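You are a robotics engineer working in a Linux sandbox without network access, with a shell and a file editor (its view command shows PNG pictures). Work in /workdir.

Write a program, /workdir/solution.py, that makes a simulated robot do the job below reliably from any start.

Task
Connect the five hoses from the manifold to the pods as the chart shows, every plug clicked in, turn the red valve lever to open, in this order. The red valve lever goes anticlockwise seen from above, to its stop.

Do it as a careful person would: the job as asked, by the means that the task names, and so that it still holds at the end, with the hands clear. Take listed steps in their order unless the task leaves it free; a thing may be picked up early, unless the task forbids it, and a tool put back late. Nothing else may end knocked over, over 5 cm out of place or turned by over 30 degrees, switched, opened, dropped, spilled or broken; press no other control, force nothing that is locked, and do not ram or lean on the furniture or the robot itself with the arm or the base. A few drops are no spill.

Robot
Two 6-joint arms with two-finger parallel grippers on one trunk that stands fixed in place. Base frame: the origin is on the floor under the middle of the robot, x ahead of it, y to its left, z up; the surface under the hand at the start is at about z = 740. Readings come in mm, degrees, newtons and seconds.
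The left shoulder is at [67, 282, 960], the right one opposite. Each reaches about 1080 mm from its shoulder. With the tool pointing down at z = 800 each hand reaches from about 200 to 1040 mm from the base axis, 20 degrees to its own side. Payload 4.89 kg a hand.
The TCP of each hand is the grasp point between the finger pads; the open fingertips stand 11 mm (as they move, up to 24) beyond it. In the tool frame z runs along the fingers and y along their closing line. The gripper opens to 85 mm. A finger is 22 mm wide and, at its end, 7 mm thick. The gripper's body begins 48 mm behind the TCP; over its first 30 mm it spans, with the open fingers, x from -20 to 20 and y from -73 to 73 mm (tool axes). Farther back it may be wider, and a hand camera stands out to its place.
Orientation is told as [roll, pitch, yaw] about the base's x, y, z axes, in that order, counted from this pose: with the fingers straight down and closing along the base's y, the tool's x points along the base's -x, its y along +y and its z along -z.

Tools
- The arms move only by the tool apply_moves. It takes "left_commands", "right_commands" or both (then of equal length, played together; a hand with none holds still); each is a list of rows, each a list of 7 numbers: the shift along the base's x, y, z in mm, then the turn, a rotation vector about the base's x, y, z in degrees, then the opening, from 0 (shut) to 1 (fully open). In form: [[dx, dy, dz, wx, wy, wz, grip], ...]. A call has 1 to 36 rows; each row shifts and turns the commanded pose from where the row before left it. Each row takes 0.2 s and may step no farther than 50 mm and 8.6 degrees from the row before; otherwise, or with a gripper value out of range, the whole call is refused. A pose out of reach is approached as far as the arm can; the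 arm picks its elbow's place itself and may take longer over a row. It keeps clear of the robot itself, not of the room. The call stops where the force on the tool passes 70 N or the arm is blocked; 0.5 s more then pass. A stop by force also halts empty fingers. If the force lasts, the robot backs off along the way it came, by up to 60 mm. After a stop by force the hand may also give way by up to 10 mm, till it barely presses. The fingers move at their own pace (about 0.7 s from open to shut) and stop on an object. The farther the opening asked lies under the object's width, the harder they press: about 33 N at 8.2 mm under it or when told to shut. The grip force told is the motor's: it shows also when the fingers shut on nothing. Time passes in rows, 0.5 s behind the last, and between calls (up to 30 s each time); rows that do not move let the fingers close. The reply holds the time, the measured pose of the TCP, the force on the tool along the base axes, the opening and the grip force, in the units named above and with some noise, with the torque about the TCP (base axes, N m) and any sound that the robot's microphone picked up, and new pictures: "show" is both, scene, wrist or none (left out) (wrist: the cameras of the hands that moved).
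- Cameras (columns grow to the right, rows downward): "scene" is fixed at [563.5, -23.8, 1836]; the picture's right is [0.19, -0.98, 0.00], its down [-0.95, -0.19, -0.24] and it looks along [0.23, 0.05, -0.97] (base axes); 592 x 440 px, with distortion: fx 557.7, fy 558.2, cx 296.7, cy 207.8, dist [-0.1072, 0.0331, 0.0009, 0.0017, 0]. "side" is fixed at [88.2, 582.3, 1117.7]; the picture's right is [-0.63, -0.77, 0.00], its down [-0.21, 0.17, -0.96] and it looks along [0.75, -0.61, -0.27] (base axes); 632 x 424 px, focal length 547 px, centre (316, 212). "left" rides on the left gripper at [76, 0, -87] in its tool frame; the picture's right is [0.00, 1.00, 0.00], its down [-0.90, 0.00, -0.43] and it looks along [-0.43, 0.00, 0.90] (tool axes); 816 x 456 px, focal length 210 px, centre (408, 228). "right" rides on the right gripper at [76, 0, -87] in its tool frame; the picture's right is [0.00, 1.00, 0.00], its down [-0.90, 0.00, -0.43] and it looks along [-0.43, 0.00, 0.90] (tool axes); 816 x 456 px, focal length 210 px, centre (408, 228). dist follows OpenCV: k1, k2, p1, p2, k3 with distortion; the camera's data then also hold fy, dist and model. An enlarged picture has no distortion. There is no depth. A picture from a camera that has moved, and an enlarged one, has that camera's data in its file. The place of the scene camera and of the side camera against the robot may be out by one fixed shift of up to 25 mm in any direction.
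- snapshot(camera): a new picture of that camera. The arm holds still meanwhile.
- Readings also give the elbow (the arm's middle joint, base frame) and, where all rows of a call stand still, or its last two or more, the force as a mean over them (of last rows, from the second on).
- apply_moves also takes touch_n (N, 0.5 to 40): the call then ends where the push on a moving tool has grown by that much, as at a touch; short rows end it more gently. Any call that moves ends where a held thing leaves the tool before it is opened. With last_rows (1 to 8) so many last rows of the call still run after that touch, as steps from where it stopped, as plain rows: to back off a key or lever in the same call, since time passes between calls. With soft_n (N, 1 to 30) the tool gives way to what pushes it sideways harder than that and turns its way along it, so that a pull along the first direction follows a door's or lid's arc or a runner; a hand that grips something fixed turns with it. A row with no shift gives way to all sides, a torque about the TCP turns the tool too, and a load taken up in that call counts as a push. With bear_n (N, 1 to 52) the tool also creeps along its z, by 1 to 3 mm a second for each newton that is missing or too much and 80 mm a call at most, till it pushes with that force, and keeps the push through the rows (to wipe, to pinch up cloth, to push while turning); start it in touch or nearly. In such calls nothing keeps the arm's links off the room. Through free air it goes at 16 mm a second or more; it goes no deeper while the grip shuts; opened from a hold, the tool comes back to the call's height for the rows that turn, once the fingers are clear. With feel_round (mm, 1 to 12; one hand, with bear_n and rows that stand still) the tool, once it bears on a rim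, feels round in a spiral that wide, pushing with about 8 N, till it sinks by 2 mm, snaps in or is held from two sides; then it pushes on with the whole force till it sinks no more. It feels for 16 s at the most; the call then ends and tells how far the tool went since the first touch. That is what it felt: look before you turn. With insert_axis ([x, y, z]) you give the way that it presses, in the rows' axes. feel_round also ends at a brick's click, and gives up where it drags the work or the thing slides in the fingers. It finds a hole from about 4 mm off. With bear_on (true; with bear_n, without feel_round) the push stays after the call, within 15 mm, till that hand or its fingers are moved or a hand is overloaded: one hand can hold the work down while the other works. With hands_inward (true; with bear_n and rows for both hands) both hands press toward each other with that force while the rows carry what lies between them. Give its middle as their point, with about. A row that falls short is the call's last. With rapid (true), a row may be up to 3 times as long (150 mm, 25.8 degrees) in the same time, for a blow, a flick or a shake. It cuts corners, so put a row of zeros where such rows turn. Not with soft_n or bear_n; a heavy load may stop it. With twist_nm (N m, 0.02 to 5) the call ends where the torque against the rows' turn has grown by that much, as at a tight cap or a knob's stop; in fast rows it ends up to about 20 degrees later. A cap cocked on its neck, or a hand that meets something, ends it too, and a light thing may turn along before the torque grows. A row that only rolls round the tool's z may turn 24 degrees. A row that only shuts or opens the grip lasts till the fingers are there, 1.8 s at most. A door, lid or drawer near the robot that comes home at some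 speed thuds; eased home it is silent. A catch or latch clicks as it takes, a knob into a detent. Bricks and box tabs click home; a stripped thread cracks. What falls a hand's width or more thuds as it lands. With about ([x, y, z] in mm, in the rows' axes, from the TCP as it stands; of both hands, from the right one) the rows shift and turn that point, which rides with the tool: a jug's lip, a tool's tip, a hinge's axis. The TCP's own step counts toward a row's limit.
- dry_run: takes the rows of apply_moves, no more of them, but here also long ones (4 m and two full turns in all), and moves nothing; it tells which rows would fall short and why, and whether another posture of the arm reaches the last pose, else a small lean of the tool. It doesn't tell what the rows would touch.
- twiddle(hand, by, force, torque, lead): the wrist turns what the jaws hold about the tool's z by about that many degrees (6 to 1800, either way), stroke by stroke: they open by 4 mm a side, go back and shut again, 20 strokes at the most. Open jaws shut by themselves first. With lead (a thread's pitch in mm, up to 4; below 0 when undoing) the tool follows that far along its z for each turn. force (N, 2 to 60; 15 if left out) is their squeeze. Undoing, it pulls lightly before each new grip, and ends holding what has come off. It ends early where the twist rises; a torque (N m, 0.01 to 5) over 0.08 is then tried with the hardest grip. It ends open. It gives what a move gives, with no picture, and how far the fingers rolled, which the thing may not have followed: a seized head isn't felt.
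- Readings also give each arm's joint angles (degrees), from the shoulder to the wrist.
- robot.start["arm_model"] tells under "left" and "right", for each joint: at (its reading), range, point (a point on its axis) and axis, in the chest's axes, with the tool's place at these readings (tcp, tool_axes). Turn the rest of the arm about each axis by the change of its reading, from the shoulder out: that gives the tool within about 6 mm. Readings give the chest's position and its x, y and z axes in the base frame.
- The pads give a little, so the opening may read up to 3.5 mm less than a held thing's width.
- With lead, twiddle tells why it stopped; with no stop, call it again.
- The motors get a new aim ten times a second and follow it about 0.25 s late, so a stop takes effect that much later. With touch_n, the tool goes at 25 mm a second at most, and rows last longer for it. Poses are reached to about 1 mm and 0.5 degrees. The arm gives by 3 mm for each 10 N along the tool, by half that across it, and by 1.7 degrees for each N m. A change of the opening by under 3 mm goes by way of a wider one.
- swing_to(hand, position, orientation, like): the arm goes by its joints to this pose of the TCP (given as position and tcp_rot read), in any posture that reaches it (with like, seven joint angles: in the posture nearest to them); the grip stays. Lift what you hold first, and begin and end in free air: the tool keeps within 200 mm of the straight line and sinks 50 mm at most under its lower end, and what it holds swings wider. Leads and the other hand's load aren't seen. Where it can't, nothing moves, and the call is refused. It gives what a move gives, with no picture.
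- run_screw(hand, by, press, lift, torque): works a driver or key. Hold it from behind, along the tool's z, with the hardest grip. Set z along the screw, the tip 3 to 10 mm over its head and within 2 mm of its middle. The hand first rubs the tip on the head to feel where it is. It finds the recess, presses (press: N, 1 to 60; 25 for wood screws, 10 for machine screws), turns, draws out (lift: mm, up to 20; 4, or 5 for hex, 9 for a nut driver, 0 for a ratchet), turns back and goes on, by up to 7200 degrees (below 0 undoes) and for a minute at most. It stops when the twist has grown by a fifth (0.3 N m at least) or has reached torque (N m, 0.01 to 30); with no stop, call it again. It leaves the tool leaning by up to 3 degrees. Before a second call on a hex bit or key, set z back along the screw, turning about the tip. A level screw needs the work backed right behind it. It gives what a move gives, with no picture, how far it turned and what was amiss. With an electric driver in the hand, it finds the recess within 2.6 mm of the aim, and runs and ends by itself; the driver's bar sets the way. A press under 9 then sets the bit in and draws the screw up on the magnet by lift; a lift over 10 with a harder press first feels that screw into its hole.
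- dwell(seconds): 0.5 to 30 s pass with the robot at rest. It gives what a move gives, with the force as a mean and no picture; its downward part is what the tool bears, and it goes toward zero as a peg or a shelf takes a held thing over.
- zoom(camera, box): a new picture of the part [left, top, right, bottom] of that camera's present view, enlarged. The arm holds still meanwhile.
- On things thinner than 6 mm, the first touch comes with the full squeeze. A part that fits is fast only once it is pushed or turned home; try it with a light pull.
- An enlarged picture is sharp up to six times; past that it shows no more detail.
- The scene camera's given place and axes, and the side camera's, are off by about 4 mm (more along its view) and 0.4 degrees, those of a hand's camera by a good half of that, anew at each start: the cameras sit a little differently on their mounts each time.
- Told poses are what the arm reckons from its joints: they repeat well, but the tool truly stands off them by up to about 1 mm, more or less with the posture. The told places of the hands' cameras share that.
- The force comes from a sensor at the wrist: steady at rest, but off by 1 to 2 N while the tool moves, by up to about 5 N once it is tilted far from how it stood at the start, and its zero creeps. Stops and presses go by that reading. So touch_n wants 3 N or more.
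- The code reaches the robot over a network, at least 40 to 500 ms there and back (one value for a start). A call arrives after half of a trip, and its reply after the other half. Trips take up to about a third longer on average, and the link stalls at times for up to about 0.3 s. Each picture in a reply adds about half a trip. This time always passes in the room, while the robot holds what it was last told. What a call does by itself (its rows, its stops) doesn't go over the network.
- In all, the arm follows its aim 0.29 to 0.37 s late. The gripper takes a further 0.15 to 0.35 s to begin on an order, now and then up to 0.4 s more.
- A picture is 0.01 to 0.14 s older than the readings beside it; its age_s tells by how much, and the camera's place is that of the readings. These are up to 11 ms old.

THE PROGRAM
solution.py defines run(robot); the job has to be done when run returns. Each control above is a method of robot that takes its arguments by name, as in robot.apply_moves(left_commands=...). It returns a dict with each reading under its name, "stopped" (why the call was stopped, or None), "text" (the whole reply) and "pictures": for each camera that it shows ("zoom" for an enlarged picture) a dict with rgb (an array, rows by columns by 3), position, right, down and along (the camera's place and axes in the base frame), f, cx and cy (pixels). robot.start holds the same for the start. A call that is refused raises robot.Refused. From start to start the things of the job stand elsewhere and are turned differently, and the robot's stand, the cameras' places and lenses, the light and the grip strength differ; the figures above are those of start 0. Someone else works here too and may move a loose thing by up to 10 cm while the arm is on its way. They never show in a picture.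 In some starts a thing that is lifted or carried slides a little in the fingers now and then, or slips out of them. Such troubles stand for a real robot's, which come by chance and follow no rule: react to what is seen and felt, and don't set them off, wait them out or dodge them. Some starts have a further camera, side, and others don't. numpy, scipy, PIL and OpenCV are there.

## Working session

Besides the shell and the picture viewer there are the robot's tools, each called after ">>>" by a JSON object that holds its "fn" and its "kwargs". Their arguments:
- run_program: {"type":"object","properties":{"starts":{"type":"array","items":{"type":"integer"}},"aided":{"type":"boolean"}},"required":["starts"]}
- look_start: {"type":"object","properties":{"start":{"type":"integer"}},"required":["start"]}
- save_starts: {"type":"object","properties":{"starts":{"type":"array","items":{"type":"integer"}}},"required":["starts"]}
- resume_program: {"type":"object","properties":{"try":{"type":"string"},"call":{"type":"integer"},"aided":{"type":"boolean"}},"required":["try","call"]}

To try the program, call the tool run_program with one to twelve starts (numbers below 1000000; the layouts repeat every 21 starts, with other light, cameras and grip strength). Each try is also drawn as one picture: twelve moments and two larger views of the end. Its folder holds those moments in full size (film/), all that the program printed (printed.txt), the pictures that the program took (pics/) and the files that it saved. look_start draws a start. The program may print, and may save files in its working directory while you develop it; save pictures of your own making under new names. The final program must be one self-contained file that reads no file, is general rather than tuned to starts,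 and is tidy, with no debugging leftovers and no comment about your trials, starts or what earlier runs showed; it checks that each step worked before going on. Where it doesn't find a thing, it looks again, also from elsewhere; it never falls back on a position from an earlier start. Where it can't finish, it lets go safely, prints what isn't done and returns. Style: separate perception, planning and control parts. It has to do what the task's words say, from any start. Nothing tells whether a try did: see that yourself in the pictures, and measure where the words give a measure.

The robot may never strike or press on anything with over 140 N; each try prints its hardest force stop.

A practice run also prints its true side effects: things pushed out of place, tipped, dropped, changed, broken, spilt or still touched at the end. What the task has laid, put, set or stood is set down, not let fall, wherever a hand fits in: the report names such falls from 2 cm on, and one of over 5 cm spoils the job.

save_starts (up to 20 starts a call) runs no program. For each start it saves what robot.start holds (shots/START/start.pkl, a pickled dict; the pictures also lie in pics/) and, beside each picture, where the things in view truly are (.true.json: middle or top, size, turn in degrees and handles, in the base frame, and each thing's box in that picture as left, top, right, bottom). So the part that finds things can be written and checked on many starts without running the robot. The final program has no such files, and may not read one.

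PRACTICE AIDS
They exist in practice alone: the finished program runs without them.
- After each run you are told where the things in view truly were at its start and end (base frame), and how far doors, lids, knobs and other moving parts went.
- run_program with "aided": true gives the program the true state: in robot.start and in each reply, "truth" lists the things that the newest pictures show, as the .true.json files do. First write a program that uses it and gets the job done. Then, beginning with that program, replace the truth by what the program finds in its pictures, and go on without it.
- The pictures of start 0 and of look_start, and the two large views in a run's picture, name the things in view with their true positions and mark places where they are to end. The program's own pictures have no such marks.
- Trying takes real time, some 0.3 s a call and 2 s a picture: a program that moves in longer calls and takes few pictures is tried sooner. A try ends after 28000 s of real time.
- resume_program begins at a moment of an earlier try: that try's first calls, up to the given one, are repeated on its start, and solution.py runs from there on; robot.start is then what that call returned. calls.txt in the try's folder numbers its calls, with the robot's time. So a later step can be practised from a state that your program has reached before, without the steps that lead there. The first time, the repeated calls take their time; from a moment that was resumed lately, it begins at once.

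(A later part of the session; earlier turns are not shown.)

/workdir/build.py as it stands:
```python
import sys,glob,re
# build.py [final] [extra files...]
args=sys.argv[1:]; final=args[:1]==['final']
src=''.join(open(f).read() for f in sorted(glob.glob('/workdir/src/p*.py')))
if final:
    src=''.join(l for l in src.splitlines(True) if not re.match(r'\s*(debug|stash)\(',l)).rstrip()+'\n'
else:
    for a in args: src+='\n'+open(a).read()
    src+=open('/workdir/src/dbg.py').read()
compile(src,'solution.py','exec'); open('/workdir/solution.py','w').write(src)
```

>>> {"fn": "resume_program", "kwargs": {"try": "042_start48", "call": 230, "aided": true}}

```text
start 48: the program ran to its end; ended at 759 s after 111 calls; force stops 0; side effects: none; picture: runs/044_start48/film.png
truly, at the start (base frame, mm): red hose middle [810.0, -200.0, 744.0]; red hose plug middle [703.0, -224.0, 747.0], turned -56.0 degrees; red hose plug middle [728.0, -260.0, 747.0], turned -56.0 degrees; yellow hose middle [839.0, 343.0, 744.0]; yellow hose plug middle [733.0, 361.0, 747.0], turned -87.0 degrees; yellow hose plug middle [735.0, 317.0, 747.0], turned -87.0 degrees; green hose middle [764.0, -394.0, 744.0]; green hose plug middle [665.0, -354.0, 747.0], turned -101.0 degrees; green hose plug middle [657.0, -397.0, 747.0], turned -101.0 degrees; blue hose middle [733.0, 273.0, 744.0]; blue hose plug middle [627.0, 253.0, 747.0], turned -63.0 degrees; blue hose plug middle [647.0, 213.0, 747.0], turned -63.0 degrees; white hose middle [737.0, 395.0, 744.0]; white hose plug middle [632.0, 418.0, 747.0], turned -90.0 degrees; white hose plug middle [632.0, 374.0, 747.0], turned -90.0 degrees; red valve lever middle [856.0, -170.0, 785.0], turned to 0.0 degrees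 (shut 0.0, open 90.0)
truly, at the end (base frame, mm): red hose middle [810.0, -200.0, 744.0]; red hose plug middle [703.0, -224.0, 747.0], turned -56.0 degrees; red hose plug middle [728.0, -260.0, 747.0], turned -56.0 degrees; yellow hose middle [815.0, 85.0, 889.0]; yellow hose plug middle [900.0, 51.0, 795.0], turned 177.0 degrees; yellow hose plug middle [729.0, 128.0, 793.0], turned -163.0 degrees; green hose middle [814.0, 2.0, 891.0]; green hose plug middle [729.0, 0.0, 793.0], turned -1.0 degrees; green hose plug middle [900.0, -1.0, 795.0], turned 16.0 degrees; blue hose middle [734.0, 273.0, 744.0]; blue hose plug middle [628.0, 252.0, 747.0], turned -64.0 degrees; blue hose plug middle [647.0, 213.0, 747.0], turned -63.0 degrees; white hose middle [737.0, 397.0, 744.0]; white hose plug middle [632.0, 418.0, 747.0], turned -90.0 degrees; white hose plug middle [633.0, 374.0, 747.0], turned -89.0 degrees; red valve lever middle [856.0, -170.0, 785.0], turned to 0.0 degrees (shut 0.0, open 90.0)
truly, parts that move: red valve lever turns from 0 (shut) to 90 (open) degrees: 0 at the start, 0 to 0 on the way, 0 at the end
yellow hose: the hose cannot be found
real 302 s cpu 25 s
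```

```bash
cd /workdir && (python3 mock.py 0 8 14 2>&1 | cut -c1-250); python3 build.py final && grep -nE "debug|stash|open\(|pickle|truth" solution.py; awk 'length>120' solution.py | wc -l; cp solution.py final_045.py
```

```text
0 0.0 t514 
8 -100.0 t499 blue b41 a72    | red b6 a72   
14 100.0 t561 red b113 a72   
0
```

>>> {"fn": "run_program", "kwargs": {"starts": [65,66,67,68,69,70,73,74,78,81,82,245]}}

```text
start 65: the program ran to its end; ended at 845 s after 386 calls; force stops 0; side effects: none; picture: runs/045_start65/film.png
truly, at the start (base frame, mm): red hose middle [798.0, -217.0, 744.0]; red hose plug middle [692.0, -229.0, 747.0], turned -71.0 degrees; red hose plug middle [706.0, -271.0, 747.0], turned -71.0 degrees; yellow hose middle [853.0, 373.0, 746.0]; yellow hose plug middle [767.0, 315.0, 747.0], turned -50.0 degrees; yellow hose plug middle [753.0, 369.0, 748.0], turned -96.0 degrees; green hose middle [834.0, -444.0, 744.0]; green hose plug middle [747.0, -383.0, 747.0], turned -113.0 degrees; green hose plug middle [729.0, -424.0, 747.0], turned -113.0 degrees; blue hose middle [811.0, 242.0, 744.0]; blue hose plug middle [708.0, 269.0, 747.0], turned -93.0 degrees; blue hose plug middle [706.0, 225.0, 747.0], turned -93.0 degrees; white hose middle [751.0, 384.0, 744.0]; white hose plug middle [647.0, 410.0, 747.0], turned -92.0 degrees; white hose plug middle [645.0, 366.0, 747.0], turned -92.0 degrees; red valve lever middle [856.0, -170.0, 785.0], turned to 0.0 degrees (shut 0.0, open 90.0)
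truly, at the end (base frame, mm): red hose middle [847.0, 78.0, 896.0]; red hose plug middle [900.0, 103.0, 795.0], turned -153.0 degrees; red hose plug middle [791.0, 64.0, 793.0], turned -168.0 degrees; yellow hose middle [815.0, 88.0, 889.0]; yellow hose plug middle [900.0, 52.0, 795.0], turned -180.0 degrees; yellow hose plug middle [729.0, 128.0, 793.0], turned 157.0 degrees; green hose middle [813.0, 3.0, 891.0]; green hose plug middle [729.0, 0.0, 793.0], turned -5.0 degrees; green hose plug middle [900.0, -1.0, 795.0], turned 24.0 degrees; blue hose middle [817.0, -94.0, 889.0]; blue hose plug middle [900.0, -52.0, 795.0], turned -167.0 degrees; blue hose plug middle [729.0, -128.0, 793.0], turned -160.0 degrees; white hose middle [846.0, -85.0, 897.0]; white hose plug middle [900.0, -104.0, 795.0], turned 174.0 degrees; white hose plug middle [791.0, -64.0, 793.0], turned 153.0 degrees; red valve lever middle [900.0, -214.0, 785.0], turned to 90.0 degrees (shut 0.0, open 90.0)
truly, parts that move: red valve lever turns from 0 (shut) to 90 (open) degrees: 0 at the start, 0 to 90 on the way, 90 at the end
All five hoses are connected and the valve is open.

start 66: the program ran to its end; ended at 866 s after 404 calls; force stops 0; side effects: none; picture: runs/045_start66/film.png
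truly, at the start (base frame, mm): red hose middle [818.0, -205.0, 744.0]; red hose plug middle [711.0, -199.0, 747.0], turned -81.0 degrees; red hose plug middle [718.0, -242.0, 747.0], turned -81.0 degrees; yellow hose middle [867.0, 293.0, 745.0]; yellow hose plug middle [761.0, 333.0, 750.0], turned -96.0 degrees; yellow hose plug middle [767.0, 241.0, 747.0], turned -77.0 degrees; green hose middle [828.0, -470.0, 744.0]; green hose plug middle [729.0, -428.0, 747.0], turned -101.0 degrees; green hose plug middle [721.0, -472.0, 747.0], turned -101.0 degrees; blue hose middle [748.0, 315.0, 744.0]; blue hose plug middle [648.0, 277.0, 747.0], turned -58.0 degrees; blue hose plug middle [672.0, 240.0, 747.0], turned -58.0 degrees; white hose middle [859.0, 444.0, 744.0]; white hose plug middle [752.0, 432.0, 747.0], turned -72.0 degrees; white hose plug middle [766.0, 391.0, 747.0], turned -72.0 degrees; red valve lever middle [856.0, -170.0, 785.0], turned to 0.0 degrees (shut 0.0, open 90.0)
truly, at the end (base frame, mm): red hose middle [848.0, 79.0, 897.0]; red hose plug middle [900.0, 103.0, 796.0], turned -172.0 degrees; red hose plug middle [791.0, 64.0, 793.0], turned -168.0 degrees; yellow hose middle [815.0, 87.0, 890.0]; yellow hose plug middle [900.0, 52.0, 795.0], turned 173.0 degrees; yellow hose plug middle [729.0, 128.0, 794.0], turned 164.0 degrees; green hose middle [814.0, 2.0, 892.0]; green hose plug middle [729.0, 0.0, 794.0], turned 6.0 degrees; green hose plug middle [900.0, -1.0, 796.0], turned 12.0 degrees; blue hose middle [816.0, -94.0, 889.0]; blue hose plug middle [900.0, -52.0, 795.0], turned -175.0 degrees; blue hose plug middle [729.0, -128.0, 793.0], turned -159.0 degrees; white hose middle [848.0, -79.0, 897.0]; white hose plug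 middle [791.0, -65.0, 793.0], turned -20.0 degrees; white hose plug middle [900.0, -104.0, 795.0], turned -46.0 degrees; red valve lever middle [900.0, -214.0, 785.0], turned to 90.0 degrees (shut 0.0, open 90.0)
truly, parts that move: red valve lever turns from 0 (shut) to 90 (open) degrees: 0 at the start, 0 to 90 on the way, 90 at the end
All five hoses are connected and the valve is open.

start 67: the program ran to its end; ended at 792 s after 392 calls; force stops 0; side effects: none; picture: runs/045_start67/film.png
truly, at the start (base frame, mm): red hose middle [750.0, -360.0, 744.0]; red hose plug middle [649.0, -325.0, 747.0], turned -97.0 degrees; red hose plug middle [644.0, -368.0, 747.0], turned -97.0 degrees; yellow hose middle [812.0, 309.0, 748.0]; yellow hose plug middle [717.0, 270.0, 748.0], turned 107.0 degrees; yellow hose plug middle [734.0, 245.0, 750.0], turned 136.0 degrees; green hose middle [890.0, -463.0, 744.0]; green hose plug middle [795.0, -413.0, 747.0], turned -106.0 degrees; green hose plug middle [783.0, -455.0, 747.0], turned -106.0 degrees; blue hose middle [851.0, 168.0, 744.0]; blue hose plug middle [751.0, 206.0, 747.0], turned -99.0 degrees; blue hose plug middle [744.0, 163.0, 747.0], turned -99.0 degrees; white hose middle [805.0, 323.0, 752.0]; white hose plug middle [762.0, 417.0, 749.0], turned 18.0 degrees; white hose plug middle [740.0, 401.0, 748.0], turned 45.0 degrees; red valve lever middle [856.0, -220.0, 785.0], turned to 0.0 degrees (shut 0.0, open 90.0)
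truly, at the end (base frame, mm): red hose middle [847.0, 29.0, 896.0]; red hose plug middle [900.0, 53.0, 795.0], turned -124.0 degrees; red hose plug middle [791.0, 14.0, 793.0], turned -161.0 degrees; yellow hose middle [817.0, 47.0, 889.0]; yellow hose plug middle [729.0, 78.0, 793.0], turned -17.0 degrees; yellow hose plug middle [900.0, 2.0, 795.0], turned 11.0 degrees; green hose middle [814.0, -48.0, 891.0]; green hose plug middle [729.0, -50.0, 793.0], turned 3.0 degrees; green hose plug middle [900.0, -51.0, 795.0], turned 20.0 degrees; blue hose middle [815.0, -145.0, 889.0]; blue hose plug middle [900.0, -102.0, 795.0], turned -180.0 degrees; blue hose plug middle [728.0, -178.0, 793.0], turned -163.0 degrees; white hose middle [846.0, -126.0, 896.0]; white hose plug middle [790.0, -114.0, 793.0], turned -20.0 degrees; white hose plug middle [900.0, -154.0, 795.0], turned -12.0 degrees; red valve lever middle [900.0, -264.0, 785.0], turned to 90.0 degrees (shut 0.0, open 90.0)
truly, parts that move: red valve lever turns from 0 (shut) to 90 (open) degrees: 0 at the start, 0 to 90 on the way, 90 at the end
All five hoses are connected and the valve is open.

start 68: the program ran to its end; ended at 894 s after 392 calls; force stops 0; side effects: none; picture: runs/045_start68/film.png
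truly, at the start (base frame, mm): red hose middle [732.0, -289.0, 746.0]; red hose plug middle [655.0, -217.0, 748.0], turned -123.0 degrees; red hose plug middle [645.0, -231.0, 748.0], turned -133.0 degrees; yellow hose middle [819.0, 388.0, 744.0]; yellow hose plug middle [713.0, 373.0, 747.0], turned -70.0 degrees; yellow hose plug middle [728.0, 332.0, 747.0], turned -70.0 degrees; green hose middle [753.0, -334.0, 746.0]; green hose plug middle [648.0, -326.0, 748.0], turned -85.0 degrees; green hose plug middle [650.0, -353.0, 748.0], turned -90.0 degrees; blue hose middle [753.0, 277.0, 744.0]; blue hose plug middle [647.0, 286.0, 747.0], turned -83.0 degrees; blue hose plug middle [652.0, 242.0, 747.0], turned -83.0 degrees; white hose middle [793.0, 478.0, 744.0]; white hose plug middle [687.0, 487.0, 747.0], turned -83.0 degrees; white hose plug middle [692.0, 443.0, 747.0], turned -83.0 degrees; red valve lever middle [856.0, -120.0, 785.0], turned to 0.0 degrees (shut 0.0, open 90.0)
truly, at the end (base frame, mm): red hose middle [847.0, 128.0, 896.0]; red hose plug middle [900.0, 153.0, 795.0], turned -134.0 degrees; red hose plug middle [791.0, 114.0, 793.0], turned -161.0 degrees; yellow hose middle [815.0, 139.0, 889.0]; yellow hose plug middle [900.0, 102.0, 795.0], turned -170.0 degrees; yellow hose plug middle [729.0, 178.0, 793.0], turned 164.0 degrees; green hose middle [814.0, 50.0, 891.0]; green hose plug middle [729.0, 50.0, 793.0], turned 7.0 degrees; green hose plug middle [900.0, 49.0, 795.0], turned -6.0 degrees; blue hose middle [816.0, -46.0, 889.0]; blue hose plug middle [900.0, -2.0, 795.0], turned 169.0 degrees; blue hose plug middle [729.0, -78.0, 793.0], turned -157.0 degrees; white hose middle [848.0, -28.0, 897.0]; white hose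 plug middle [791.0, -14.0, 793.0], turned -20.0 degrees; white hose plug middle [900.0, -54.0, 795.0], turned -46.0 degrees; red valve lever middle [900.0, -164.0, 785.0], turned to 90.0 degrees (shut 0.0, open 90.0)
truly, parts that move: red valve lever turns from 0 (shut) to 90 (open) degrees: 0 at the start, 0 to 90 on the way, 90 at the end
All five hoses are connected and the valve is open.

start 69: the program ran to its end; ended at 824 s after 394 calls; force stops 0; side effects: none; picture: runs/045_start69/film.png
truly, at the start (base frame, mm): red hose middle [810.0, -200.0, 744.0]; red hose plug middle [703.0, -224.0, 747.0], turned -56.0 degrees; red hose plug middle [728.0, -260.0, 747.0], turned -56.0 degrees; yellow hose middle [839.0, 343.0, 744.0]; yellow hose plug middle [733.0, 361.0, 747.0], turned -87.0 degrees; yellow hose plug middle [735.0, 317.0, 747.0], turned -87.0 degrees; green hose middle [764.0, -394.0, 744.0]; green hose plug middle [665.0, -354.0, 747.0], turned -101.0 degrees; green hose plug middle [657.0, -397.0, 747.0], turned -101.0 degrees; blue hose middle [733.0, 273.0, 744.0]; blue hose plug middle [627.0, 253.0, 747.0], turned -63.0 degrees; blue hose plug middle [647.0, 213.0, 747.0], turned -63.0 degrees; white hose middle [737.0, 395.0, 744.0]; white hose plug middle [632.0, 418.0, 747.0], turned -90.0 degrees; white hose plug middle [632.0, 374.0, 747.0], turned -90.0 degrees; red valve lever middle [856.0, -170.0, 785.0], turned to 0.0 degrees (shut 0.0, open 90.0)
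truly, at the end (base frame, mm): red hose middle [840.0, 73.0, 895.0]; red hose plug middle [900.0, 103.0, 795.0], turned -153.0 degrees; red hose plug middle [791.0, 64.0, 793.0], turned -157.0 degrees; yellow hose middle [815.0, 88.0, 889.0]; yellow hose plug middle [900.0, 51.0, 795.0], turned 175.0 degrees; yellow hose plug middle [729.0, 128.0, 793.0], turned 155.0 degrees; green hose middle [814.0, 2.0, 892.0]; green hose plug middle [729.0, 0.0, 793.0], turned 6.0 degrees; green hose plug middle [900.0, -1.0, 795.0], turned 22.0 degrees; blue hose middle [815.0, -95.0, 889.0]; blue hose plug middle [900.0, -52.0, 795.0], turned 179.0 degrees; blue hose plug middle [729.0, -128.0, 794.0], turned -154.0 degrees; white hose middle [849.0, -78.0, 897.0]; white hose plug middle [791.0, -64.0, 794.0], turned -21.0 degrees; white hose plug middle [900.0, -104.0, 795.0], turned -45.0 degrees; red valve lever middle [900.0, -214.0, 785.0], turned to 90.0 degrees (shut 0.0, open 90.0)
truly, parts that move: red valve lever turns from 0 (shut) to 90 (open) degrees: 0 at the start, 0 to 90 on the way, 90 at the end
All five hoses are connected and the valve is open.

start 70: the program ran to its end; ended at 926 s after 388 calls; force stops 0; side effects: none; picture: runs/045_start70/film.png
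truly, at the start (base frame, mm): red hose middle [782.0, -290.0, 744.0]; red hose plug middle [683.0, -249.0, 747.0], turned -100.0 degrees; red hose plug middle [674.0, -292.0, 747.0], turned -101.0 degrees; yellow hose middle [776.0, 317.0, 744.0]; yellow hose plug middle [671.0, 339.0, 747.0], turned -90.0 degrees; yellow hose plug middle [671.0, 295.0, 747.0], turned -90.0 degrees; green hose middle [797.0, -365.0, 744.0]; green hose plug middle [691.0, -345.0, 747.0], turned -88.0 degrees; green hose plug middle [693.0, -389.0, 747.0], turned -89.0 degrees; blue hose middle [856.0, 257.0, 744.0]; blue hose plug middle [749.0, 256.0, 747.0], turned -78.0 degrees; blue hose plug middle [759.0, 213.0, 747.0], turned -78.0 degrees; white hose middle [864.0, 422.0, 744.0]; white hose plug middle [776.0, 483.0, 747.0], turned -113.0 degrees; white hose plug middle [759.0, 442.0, 747.0], turned -113.0 degrees; red valve lever middle [856.0, -170.0, 785.0], turned to 0.0 degrees (shut 0.0, open 90.0)
truly, at the end (base frame, mm): red hose middle [846.0, 78.0, 896.0]; red hose plug middle [900.0, 103.0, 795.0], turned -133.0 degrees; red hose plug middle [791.0, 64.0, 793.0], turned -170.0 degrees; yellow hose middle [814.0, 87.0, 889.0]; yellow hose plug middle [900.0, 52.0, 795.0], turned 173.0 degrees; yellow hose plug middle [729.0, 128.0, 793.0], turned 165.0 degrees; green hose middle [813.0, 2.0, 891.0]; green hose plug middle [728.0, 0.0, 793.0], turned -3.0 degrees; green hose plug middle [900.0, -1.0, 795.0], turned 25.0 degrees; blue hose middle [815.0, -94.0, 889.0]; blue hose plug middle [900.0, -52.0, 795.0], turned 176.0 degrees; blue hose plug middle [729.0, -128.0, 793.0], turned -155.0 degrees; white hose middle [844.0, -86.0, 897.0]; white hose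 plug middle [900.0, -104.0, 795.0], turned 173.0 degrees; white hose plug middle [791.0, -64.0, 793.0], turned 162.0 degrees; red valve lever middle [900.0, -214.0, 785.0], turned to 90.0 degrees (shut 0.0, open 90.0)
truly, parts that move: red valve lever turns from 0 (shut) to 90 (open) degrees: 0 at the start, 0 to 90 on the way, 90 at the end
All five hoses are connected and the valve is open.

start 73: the program ran to its end; ended at 821 s after 405 calls; force stops 0; side effects: none; picture: runs/045_start73/film.png
truly, at the start (base frame, mm): red hose middle [762.0, -367.0, 744.0]; red hose plug middle [681.0, -297.0, 747.0], turned -119.0 degrees; red hose plug middle [660.0, -336.0, 747.0], turned -119.0 degrees; yellow hose middle [746.0, 234.0, 744.0]; yellow hose plug middle [653.0, 286.0, 747.0], turned -107.0 degrees; yellow hose plug middle [640.0, 244.0, 747.0], turned -107.0 degrees; green hose middle [856.0, -549.0, 744.0]; green hose plug middle [767.0, -489.0, 747.0], turned -113.0 degrees; green hose plug middle [751.0, -530.0, 747.0], turned -112.0 degrees; blue hose middle [760.0, 165.0, 744.0]; blue hose plug middle [658.0, 197.0, 747.0], turned -96.0 degrees; blue hose plug middle [654.0, 153.0, 747.0], turned -96.0 degrees; white hose middle [786.0, 447.0, 744.0]; white hose plug middle [682.0, 426.0, 747.0], turned -67.0 degrees; white hose plug middle [699.0, 385.0, 747.0], turned -67.0 degrees; red valve lever middle [856.0, -220.0, 785.0], turned to 0.0 degrees (shut 0.0, open 90.0)
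truly, at the end (base frame, mm): red hose middle [849.0, 28.0, 896.0]; red hose plug middle [900.0, 53.0, 795.0], turned -135.0 degrees; red hose plug middle [791.0, 14.0, 793.0], turned -158.0 degrees; yellow hose middle [816.0, 38.0, 889.0]; yellow hose plug middle [900.0, 2.0, 795.0], turned -171.0 degrees; yellow hose plug middle [729.0, 78.0, 793.0], turned 165.0 degrees; green hose middle [814.0, -48.0, 891.0]; green hose plug middle [729.0, -50.0, 793.0], turned 2.0 degrees; green hose plug middle [900.0, -50.0, 795.0], turned 29.0 degrees; blue hose middle [816.0, -146.0, 889.0]; blue hose plug middle [900.0, -102.0, 795.0], turned 169.0 degrees; blue hose plug middle [729.0, -178.0, 793.0], turned -155.0 degrees; white hose middle [847.0, -128.0, 896.0]; white hose plug middle [791.0, -114.0, 793.0], turned -21.0 degrees; white hose plug middle [900.0, -154.0, 795.0], turned -47.0 degrees; red valve lever middle [900.0, -264.0, 785.0], turned to 90.0 degrees (shut 0.0, open 90.0)
truly, parts that move: red valve lever turns from 0 (shut) to 90 (open) degrees: 0 at the start, 0 to 90 on the way, 90 at the end
green hose: a plug has slid out of the fingers
All five hoses are connected and the valve is open.

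start 74: the program ran to its end; ended at 806 s after 387 calls; force stops 0; side effects: none; picture: runs/045_start74/film.png
truly, at the start (base frame, mm): red hose middle [890.0, -504.0, 744.0]; red hose plug middle [785.0, -483.0, 747.0], turned -89.0 degrees; red hose plug middle [786.0, -527.0, 747.0], turned -89.0 degrees; yellow hose middle [753.0, 227.0, 744.0]; yellow hose plug middle [646.0, 231.0, 747.0], turned -81.0 degrees; yellow hose plug middle [653.0, 188.0, 747.0], turned -81.0 degrees; green hose middle [756.0, -442.0, 744.0]; green hose plug middle [650.0, -424.0, 747.0], turned -88.0 degrees; green hose plug middle [652.0, -468.0, 747.0], turned -88.0 degrees; blue hose middle [883.0, 108.0, 744.0]; blue hose plug middle [793.0, 165.0, 747.0], turned -111.0 degrees; blue hose plug middle [777.0, 124.0, 747.0], turned -111.0 degrees; white hose middle [790.0, 316.0, 744.0]; white hose plug middle [690.0, 354.0, 747.0], turned -99.0 degrees; white hose plug middle [683.0, 311.0, 747.0], turned -99.0 degrees; red valve lever middle [856.0, -270.0, 785.0], turned to 0.0 degrees (shut 0.0, open 90.0)
truly, at the end (base frame, mm): red hose middle [845.0, -14.0, 897.0]; red hose plug middle [790.0, -36.0, 793.0], turned 19.0 degrees; red hose plug middle [900.0, 3.0, 795.0], turned 15.0 degrees; yellow hose middle [816.0, -10.0, 889.0]; yellow hose plug middle [900.0, -48.0, 795.0], turned -171.0 degrees; yellow hose plug middle [729.0, 28.0, 794.0], turned 167.0 degrees; green hose middle [814.0, -97.0, 892.0]; green hose plug middle [729.0, -100.0, 793.0], turned -2.0 degrees; green hose plug middle [900.0, -100.0, 795.0], turned 26.0 degrees; blue hose middle [815.0, -195.0, 889.0]; blue hose plug middle [900.0, -152.0, 795.0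], turned 159.0 degrees; blue hose plug middle [729.0, -228.0, 793.0], turned -163.0 degrees; white hose middle [845.0, -185.0, 897.0]; white hose plug middle [900.0, -203.0, 795.0], turned 173.0 degrees; white hose plug middle [791.0, -164.0, 793.0], turned 161.0 degrees; red valve lever middle [900.0, -314.0, 785.0], turned to 90.0 degrees (shut 0.0, open 90.0)
truly, parts that move: red valve lever turns from 0 (shut) to 90 (open) degrees: 0 at the start, 0 to 90 on the way, 90 at the end
All five hoses are connected and the valve is open.

start 78: the program ran to its end; ended at 946 s after 434 calls; force stops 0; side effects: none; picture: runs/045_start78/film.png
truly, at the start (base frame, mm): red hose middle [878.0, -338.0, 744.0]; red hose plug middle [772.0, -340.0, 747.0], turned -77.0 degrees; red hose plug middle [781.0, -383.0, 747.0], turned -77.0 degrees; yellow hose middle [823.0, 306.0, 748.0]; yellow hose plug middle [726.0, 265.0, 749.0], turned -59.0 degrees; yellow hose plug middle [735.0, 251.0, 748.0], turned -68.0 degrees; green hose middle [733.0, -270.0, 744.0]; green hose plug middle [629.0, -297.0, 747.0], turned -64.0 degrees; green hose plug middle [649.0, -336.0, 747.0], turned -64.0 degrees; blue hose middle [840.0, 213.0, 744.0]; blue hose plug middle [733.0, 206.0, 747.0], turned -74.0 degrees; blue hose plug middle [745.0, 164.0, 747.0], turned -74.0 degrees; white hose middle [787.0, 319.0, 751.0]; white hose plug middle [730.0, 405.0, 748.0], turned 26.0 degrees; white hose plug middle [713.0, 389.0, 749.0], turned 55.0 degrees; red valve lever middle [856.0, -220.0, 785.0], turned to 0.0 degrees (shut 0.0, open 90.0)
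truly, at the end (base frame, mm): red hose middle [847.0, 32.0, 897.0]; red hose plug middle [791.0, 14.0, 793.0], turned 28.0 degrees; red hose plug middle [900.0, 53.0, 795.0], turned -3.0 degrees; yellow hose middle [815.0, 39.0, 889.0]; yellow hose plug middle [900.0, 2.0, 795.0], turned -171.0 degrees; yellow hose plug middle [729.0, 78.0, 793.0], turned 166.0 degrees; green hose middle [813.0, -49.0, 892.0]; green hose plug middle [729.0, -50.0, 793.0], turned 3.0 degrees; green hose plug middle [900.0, -51.0, 795.0], turned 23.0 degrees; blue hose middle [816.0, -146.0, 889.0]; blue hose plug middle [900.0, -102.0, 795.0], turned 168.0 degrees; blue hose plug middle [729.0, -178.0, 793.0], turned -157.0 degrees; white hose middle [847.0, -126.0, 897.0]; white hose plug middle [791.0, -114.0, 793.0], turned -15.0 degrees; white hose plug middle [900.0, -153.0, 795.0], turned -8.0 degrees; red valve lever middle [900.0, -264.0, 785.0], turned to 90.0 degrees (shut 0.0, open 90.0)
truly, parts that move: red valve lever turns from 0 (shut) to 90 (open) degrees: 0 at the start, 0 to 90 on the way, 90 at the end
green hose: a move fell short (stopped in row 13 (right hand): the held thing left the tool; the commanded pose is now the measured one)
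white hose: a plug has slid out of the fingers
All five hoses are connected and the valve is open.

start 81: the program ran to its end; ended at 929 s after 452 calls; force stops 0; side effects: none; picture: runs/045_start81/film.png
truly, at the start (base frame, mm): red hose middle [773.0, -242.0, 744.0]; red hose plug middle [669.0, -268.0, 747.0], turned -64.0 degrees; red hose plug middle [689.0, -307.0, 747.0], turned -64.0 degrees; yellow hose middle [850.0, 257.0, 744.0]; yellow hose plug middle [761.0, 316.0, 747.0], turned -111.0 degrees; yellow hose plug middle [744.0, 275.0, 747.0], turned -111.0 degrees; green hose middle [865.0, -461.0, 744.0]; green hose plug middle [761.0, -439.0, 747.0], turned -90.0 degrees; green hose plug middle [761.0, -483.0, 747.0], turned -90.0 degrees; blue hose middle [743.0, 226.0, 744.0]; blue hose plug middle [652.0, 283.0, 747.0], turned -110.0 degrees; blue hose plug middle [637.0, 241.0, 747.0], turned -110.0 degrees; white hose middle [777.0, 469.0, 744.0]; white hose plug middle [678.0, 431.0, 747.0], turned -57.0 degrees; white hose plug middle [701.0, 394.0, 747.0], turned -57.0 degrees; red valve lever middle [856.0, -170.0, 785.0], turned to 0.0 degrees (shut 0.0, open 90.0)
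truly, at the end (base frame, mm): red hose middle [849.0, 76.0, 896.0]; red hose plug middle [900.0, 103.0, 795.0], turned -165.0 degrees; red hose plug middle [791.0, 64.0, 793.0], turned -168.0 degrees; yellow hose middle [815.0, 88.0, 889.0]; yellow hose plug middle [900.0, 52.0, 795.0], turned 178.0 degrees; yellow hose plug middle [729.0, 128.0, 793.0], turned 167.0 degrees; green hose middle [815.0, 1.0, 892.0]; green hose plug middle [729.0, 0.0, 793.0], turned 4.0 degrees; green hose plug middle [900.0, -1.0, 795.0], turned 2.0 degrees; blue hose middle [816.0, -95.0, 889.0]; blue hose plug middle [900.0, -52.0, 795.0], turned -173.0 degrees; blue hose plug middle [729.0, -128.0, 793.0], turned -158.0 degrees; white hose middle [847.0, -78.0, 896.0]; white hose plug middle [791.0, -64.0, 793.0], turned -11.0 degrees; white hose plug middle [900.0, -104.0, 795.0], turned -47.0 degrees; red valve lever middle [900.0, -214.0, 785.0], turned to 90.0 degrees (shut 0.0, open 90.0)
truly, parts that move: red valve lever turns from 0 (shut) to 90 (open) degrees: 0 at the start, 0 to 90 on the way, 90 at the end
yellow hose: a plug has slid out of the fingers
red hose: a move fell short (stopped in row 10 (right hand): the held thing left the tool; the commanded pose is now the measured one)
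red hose: a move fell short (stopped in row 10 (left hand): the held thing left the tool; the commanded pose is now the measured one)
red hose: a move fell short (stopped in row 13 (right hand): the held thing left the tool; the commanded pose is now the measured one)
All five hoses are connected and the valve is open.

start 82: the program ran to its end; ended at 946 s after 444 calls; force stops 0; side effects: none; picture: runs/045_start82/film.png
truly, at the start (base frame, mm): red hose middle [849.0, -341.0, 744.0]; red hose plug middle [742.0, -339.0, 747.0], turned -80.0 degrees; red hose plug middle [751.0, -383.0, 747.0], turned -79.0 degrees; yellow hose middle [764.0, 304.0, 747.0]; yellow hose plug middle [659.0, 284.0, 747.0], turned -67.0 degrees; yellow hose plug middle [676.0, 244.0, 747.0], turned -68.0 degrees; green hose middle [759.0, -327.0, 745.0]; green hose plug middle [653.0, -312.0, 747.0], turned -85.0 degrees; green hose plug middle [656.0, -356.0, 747.0], turned -86.0 degrees; blue hose middle [861.0, 150.0, 744.0]; blue hose plug middle [765.0, 198.0, 747.0], turned -105.0 degrees; blue hose plug middle [754.0, 155.0, 747.0], turned -105.0 degrees; white hose middle [792.0, 359.0, 744.0]; white hose plug middle [707.0, 424.0, 747.0], turned -116.0 degrees; white hose plug middle [690.0, 384.0, 747.0], turned -116.0 degrees; red valve lever middle [856.0, -220.0, 785.0], turned to 0.0 degrees (shut 0.0, open 90.0)
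truly, at the end (base frame, mm): red hose middle [844.0, 33.0, 896.0]; red hose plug middle [790.0, 13.0, 793.0], turned 29.0 degrees; red hose plug middle [900.0, 53.0, 795.0], turned -4.0 degrees; yellow hose middle [819.0, 58.0, 887.0]; yellow hose plug middle [729.0, 78.0, 794.0], turned 1.0 degrees; yellow hose plug middle [899.0, 3.0, 796.0], turned 11.0 degrees; green hose middle [813.0, -46.0, 891.0]; green hose plug middle [729.0, -50.0, 793.0], turned 2.0 degrees; green hose plug middle [900.0, -51.0, 795.0], turned 30.0 degrees; blue hose middle [815.0, -138.0, 889.0]; blue hose plug middle [729.0, -178.0, 793.0], turned 33.0 degrees; blue hose plug middle [900.0, -102.0, 795.0], turned -6.0 degrees; white hose middle [845.0, -134.0, 896.0]; white hose plug middle [900.0, -154.0, 795.0], turned 171.0 degrees; white hose plug middle [790.0, -114.0, 793.0], turned 159.0 degrees; red valve lever middle [900.0, -264.0, 785.0], turned to 90.0 degrees (shut 0.0, open 90.0)
truly, parts that move: red valve lever turns from 0 (shut) to 90 (open) degrees: 0 at the start, 0 to 90 on the way, 90 at the end
yellow hose: it has caught on a hand
blue hose: a move fell short (stopped in row 7 (left hand): the held thing left the tool; the commanded pose is now the measured one)
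white hose: a move fell short (stopped in row 9 (right hand): the held thing left the tool; the commanded pose is now the measured one)
All five hoses are connected and the valve is open.

start 245: the program ran to its end; ended at 1157 s after 512 calls; force stops 0; side effects: none; picture: runs/045_start245/film.png
truly, at the start (base frame, mm): red hose middle [892.0, -146.0, 744.0]; red hose plug middle [786.0, -141.0, 747.0], turned -51.0 degrees; red hose plug middle [814.0, -174.0, 747.0], turned -50.0 degrees; yellow hose middle [877.0, 456.0, 744.0]; yellow hose plug middle [770.0, 447.0, 747.0], turned -74.0 degrees; yellow hose plug middle [783.0, 405.0, 747.0], turned -74.0 degrees; green hose middle [743.0, -191.0, 744.0]; green hose plug middle [637.0, -171.0, 747.0], turned -63.0 degrees; green hose plug middle [658.0, -210.0, 747.0], turned -62.0 degrees; blue hose middle [762.0, 357.0, 744.0]; blue hose plug middle [656.0, 371.0, 747.0], turned -86.0 degrees; blue hose plug middle [660.0, 327.0, 747.0], turned -86.0 degrees; white hose middle [781.0, 529.0, 744.0]; white hose plug middle [675.0, 546.0, 747.0], turned -87.0 degrees; white hose plug middle [677.0, 502.0, 747.0], turned -87.0 degrees; red valve lever middle [856.0, -70.0, 785.0], turned to 0.0 degrees (shut 0.0, open 90.0)
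truly, at the end (base frame, mm): red hose middle [851.0, 137.0, 870.0]; red hose plug middle [900.0, 203.0, 795.0], turned -88.0 degrees; red hose plug middle [791.0, 164.0, 793.0], turned -98.0 degrees; yellow hose middle [814.0, 196.0, 888.0]; yellow hose plug middle [900.0, 152.0, 795.0], turned -152.0 degrees; yellow hose plug middle [729.0, 228.0, 793.0], turned 145.0 degrees; green hose middle [801.0, 56.0, 862.0]; green hose plug middle [900.0, 99.0, 796.0], turned -118.0 degrees; green hose plug middle [728.0, 99.0, 794.0], turned -111.0 degrees; blue hose middle [816.0, 4.0, 889.0]; blue hose plug middle [900.0, 48.0, 795.0], turned 166.0 degrees; blue hose plug middle [729.0, -28.0, 794.0], turned -157.0 degrees; white hose middle [843.0, 16.0, 897.0]; white hose plug middle [900.0, -4.0, 795.0], turned 169.0 degrees; white hose plug middle [790.0, 36.0, 794.0], turned 154.0 degrees; red valve lever middle [900.0, -114.0, 785.0], turned to 90.0 degrees (shut 0.0, open 90.0)
truly, parts that move: red valve lever turns from 0 (shut) to 90 (open) degrees: 0 at the start, 0 to 90 on the way, 90 at the end
green hose: a plug was lost from view
yellow hose: none of the poses can be reached
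yellow hose: none of the poses can be reached
yellow hose: none of the poses can be reached
red hose: a plug was lost from view
white hose: it has caught on a hand
All five hoses are connected and the valve is open.
```

```bash
cd /workdir; cmp solution.py runs/045_start245/solution.py && echo same; python3 - <<'EOF'
import glob,json
for r in sorted(glob.glob('runs/045_*')):
    picks=[]
    for f in sorted(glob.glob(r+'/pics/*_zoom.json')):
        p=json.load(open(f))
        if abs(p['along'][2]+0.9)<0.012 and 380<p['f']<460 and p['position'][2]<990: picks.append([round(v) for v in p['position']])
    print(r,len(picks),picks if len(picks)!=5 else '')
EOF
```

```text
same
runs/045_start245 6 [[804, -136, 897], [789, 452, 896], [776, -302, 897], [832, 439, 896], [865, -144, 897], [854, 457, 897]]
runs/045_start65 5 
runs/045_start66 5 
runs/045_start67 5 
runs/045_start68 5 
runs/045_start69 5 
runs/045_start70 5 
runs/045_start73 5 
runs/045_start74 5 
runs/045_start78 5 
runs/045_start81 5 
runs/045_start82 5 
```

View /workdir/runs/045_start245/film.png

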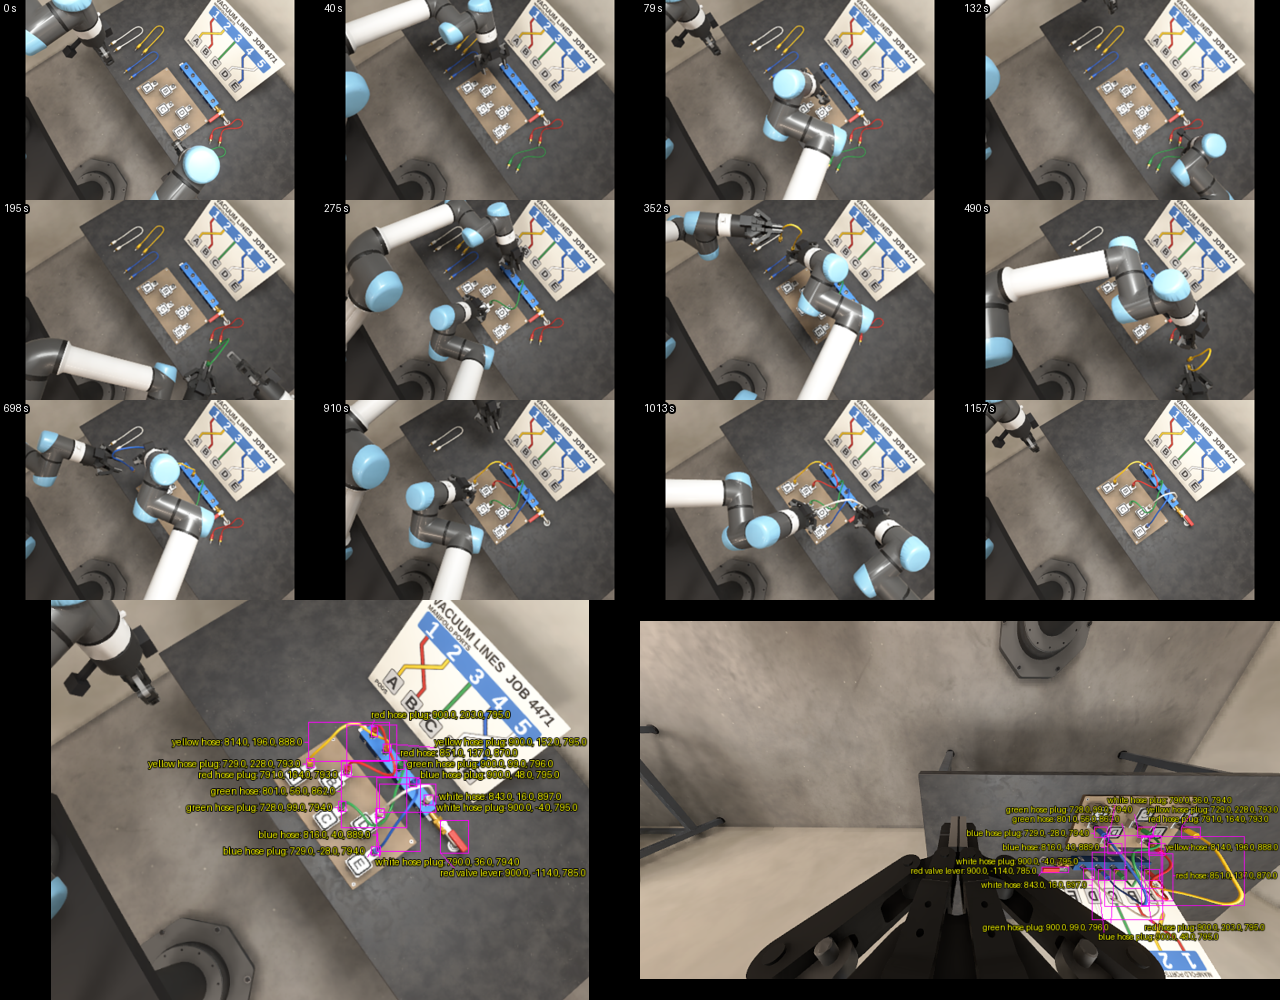

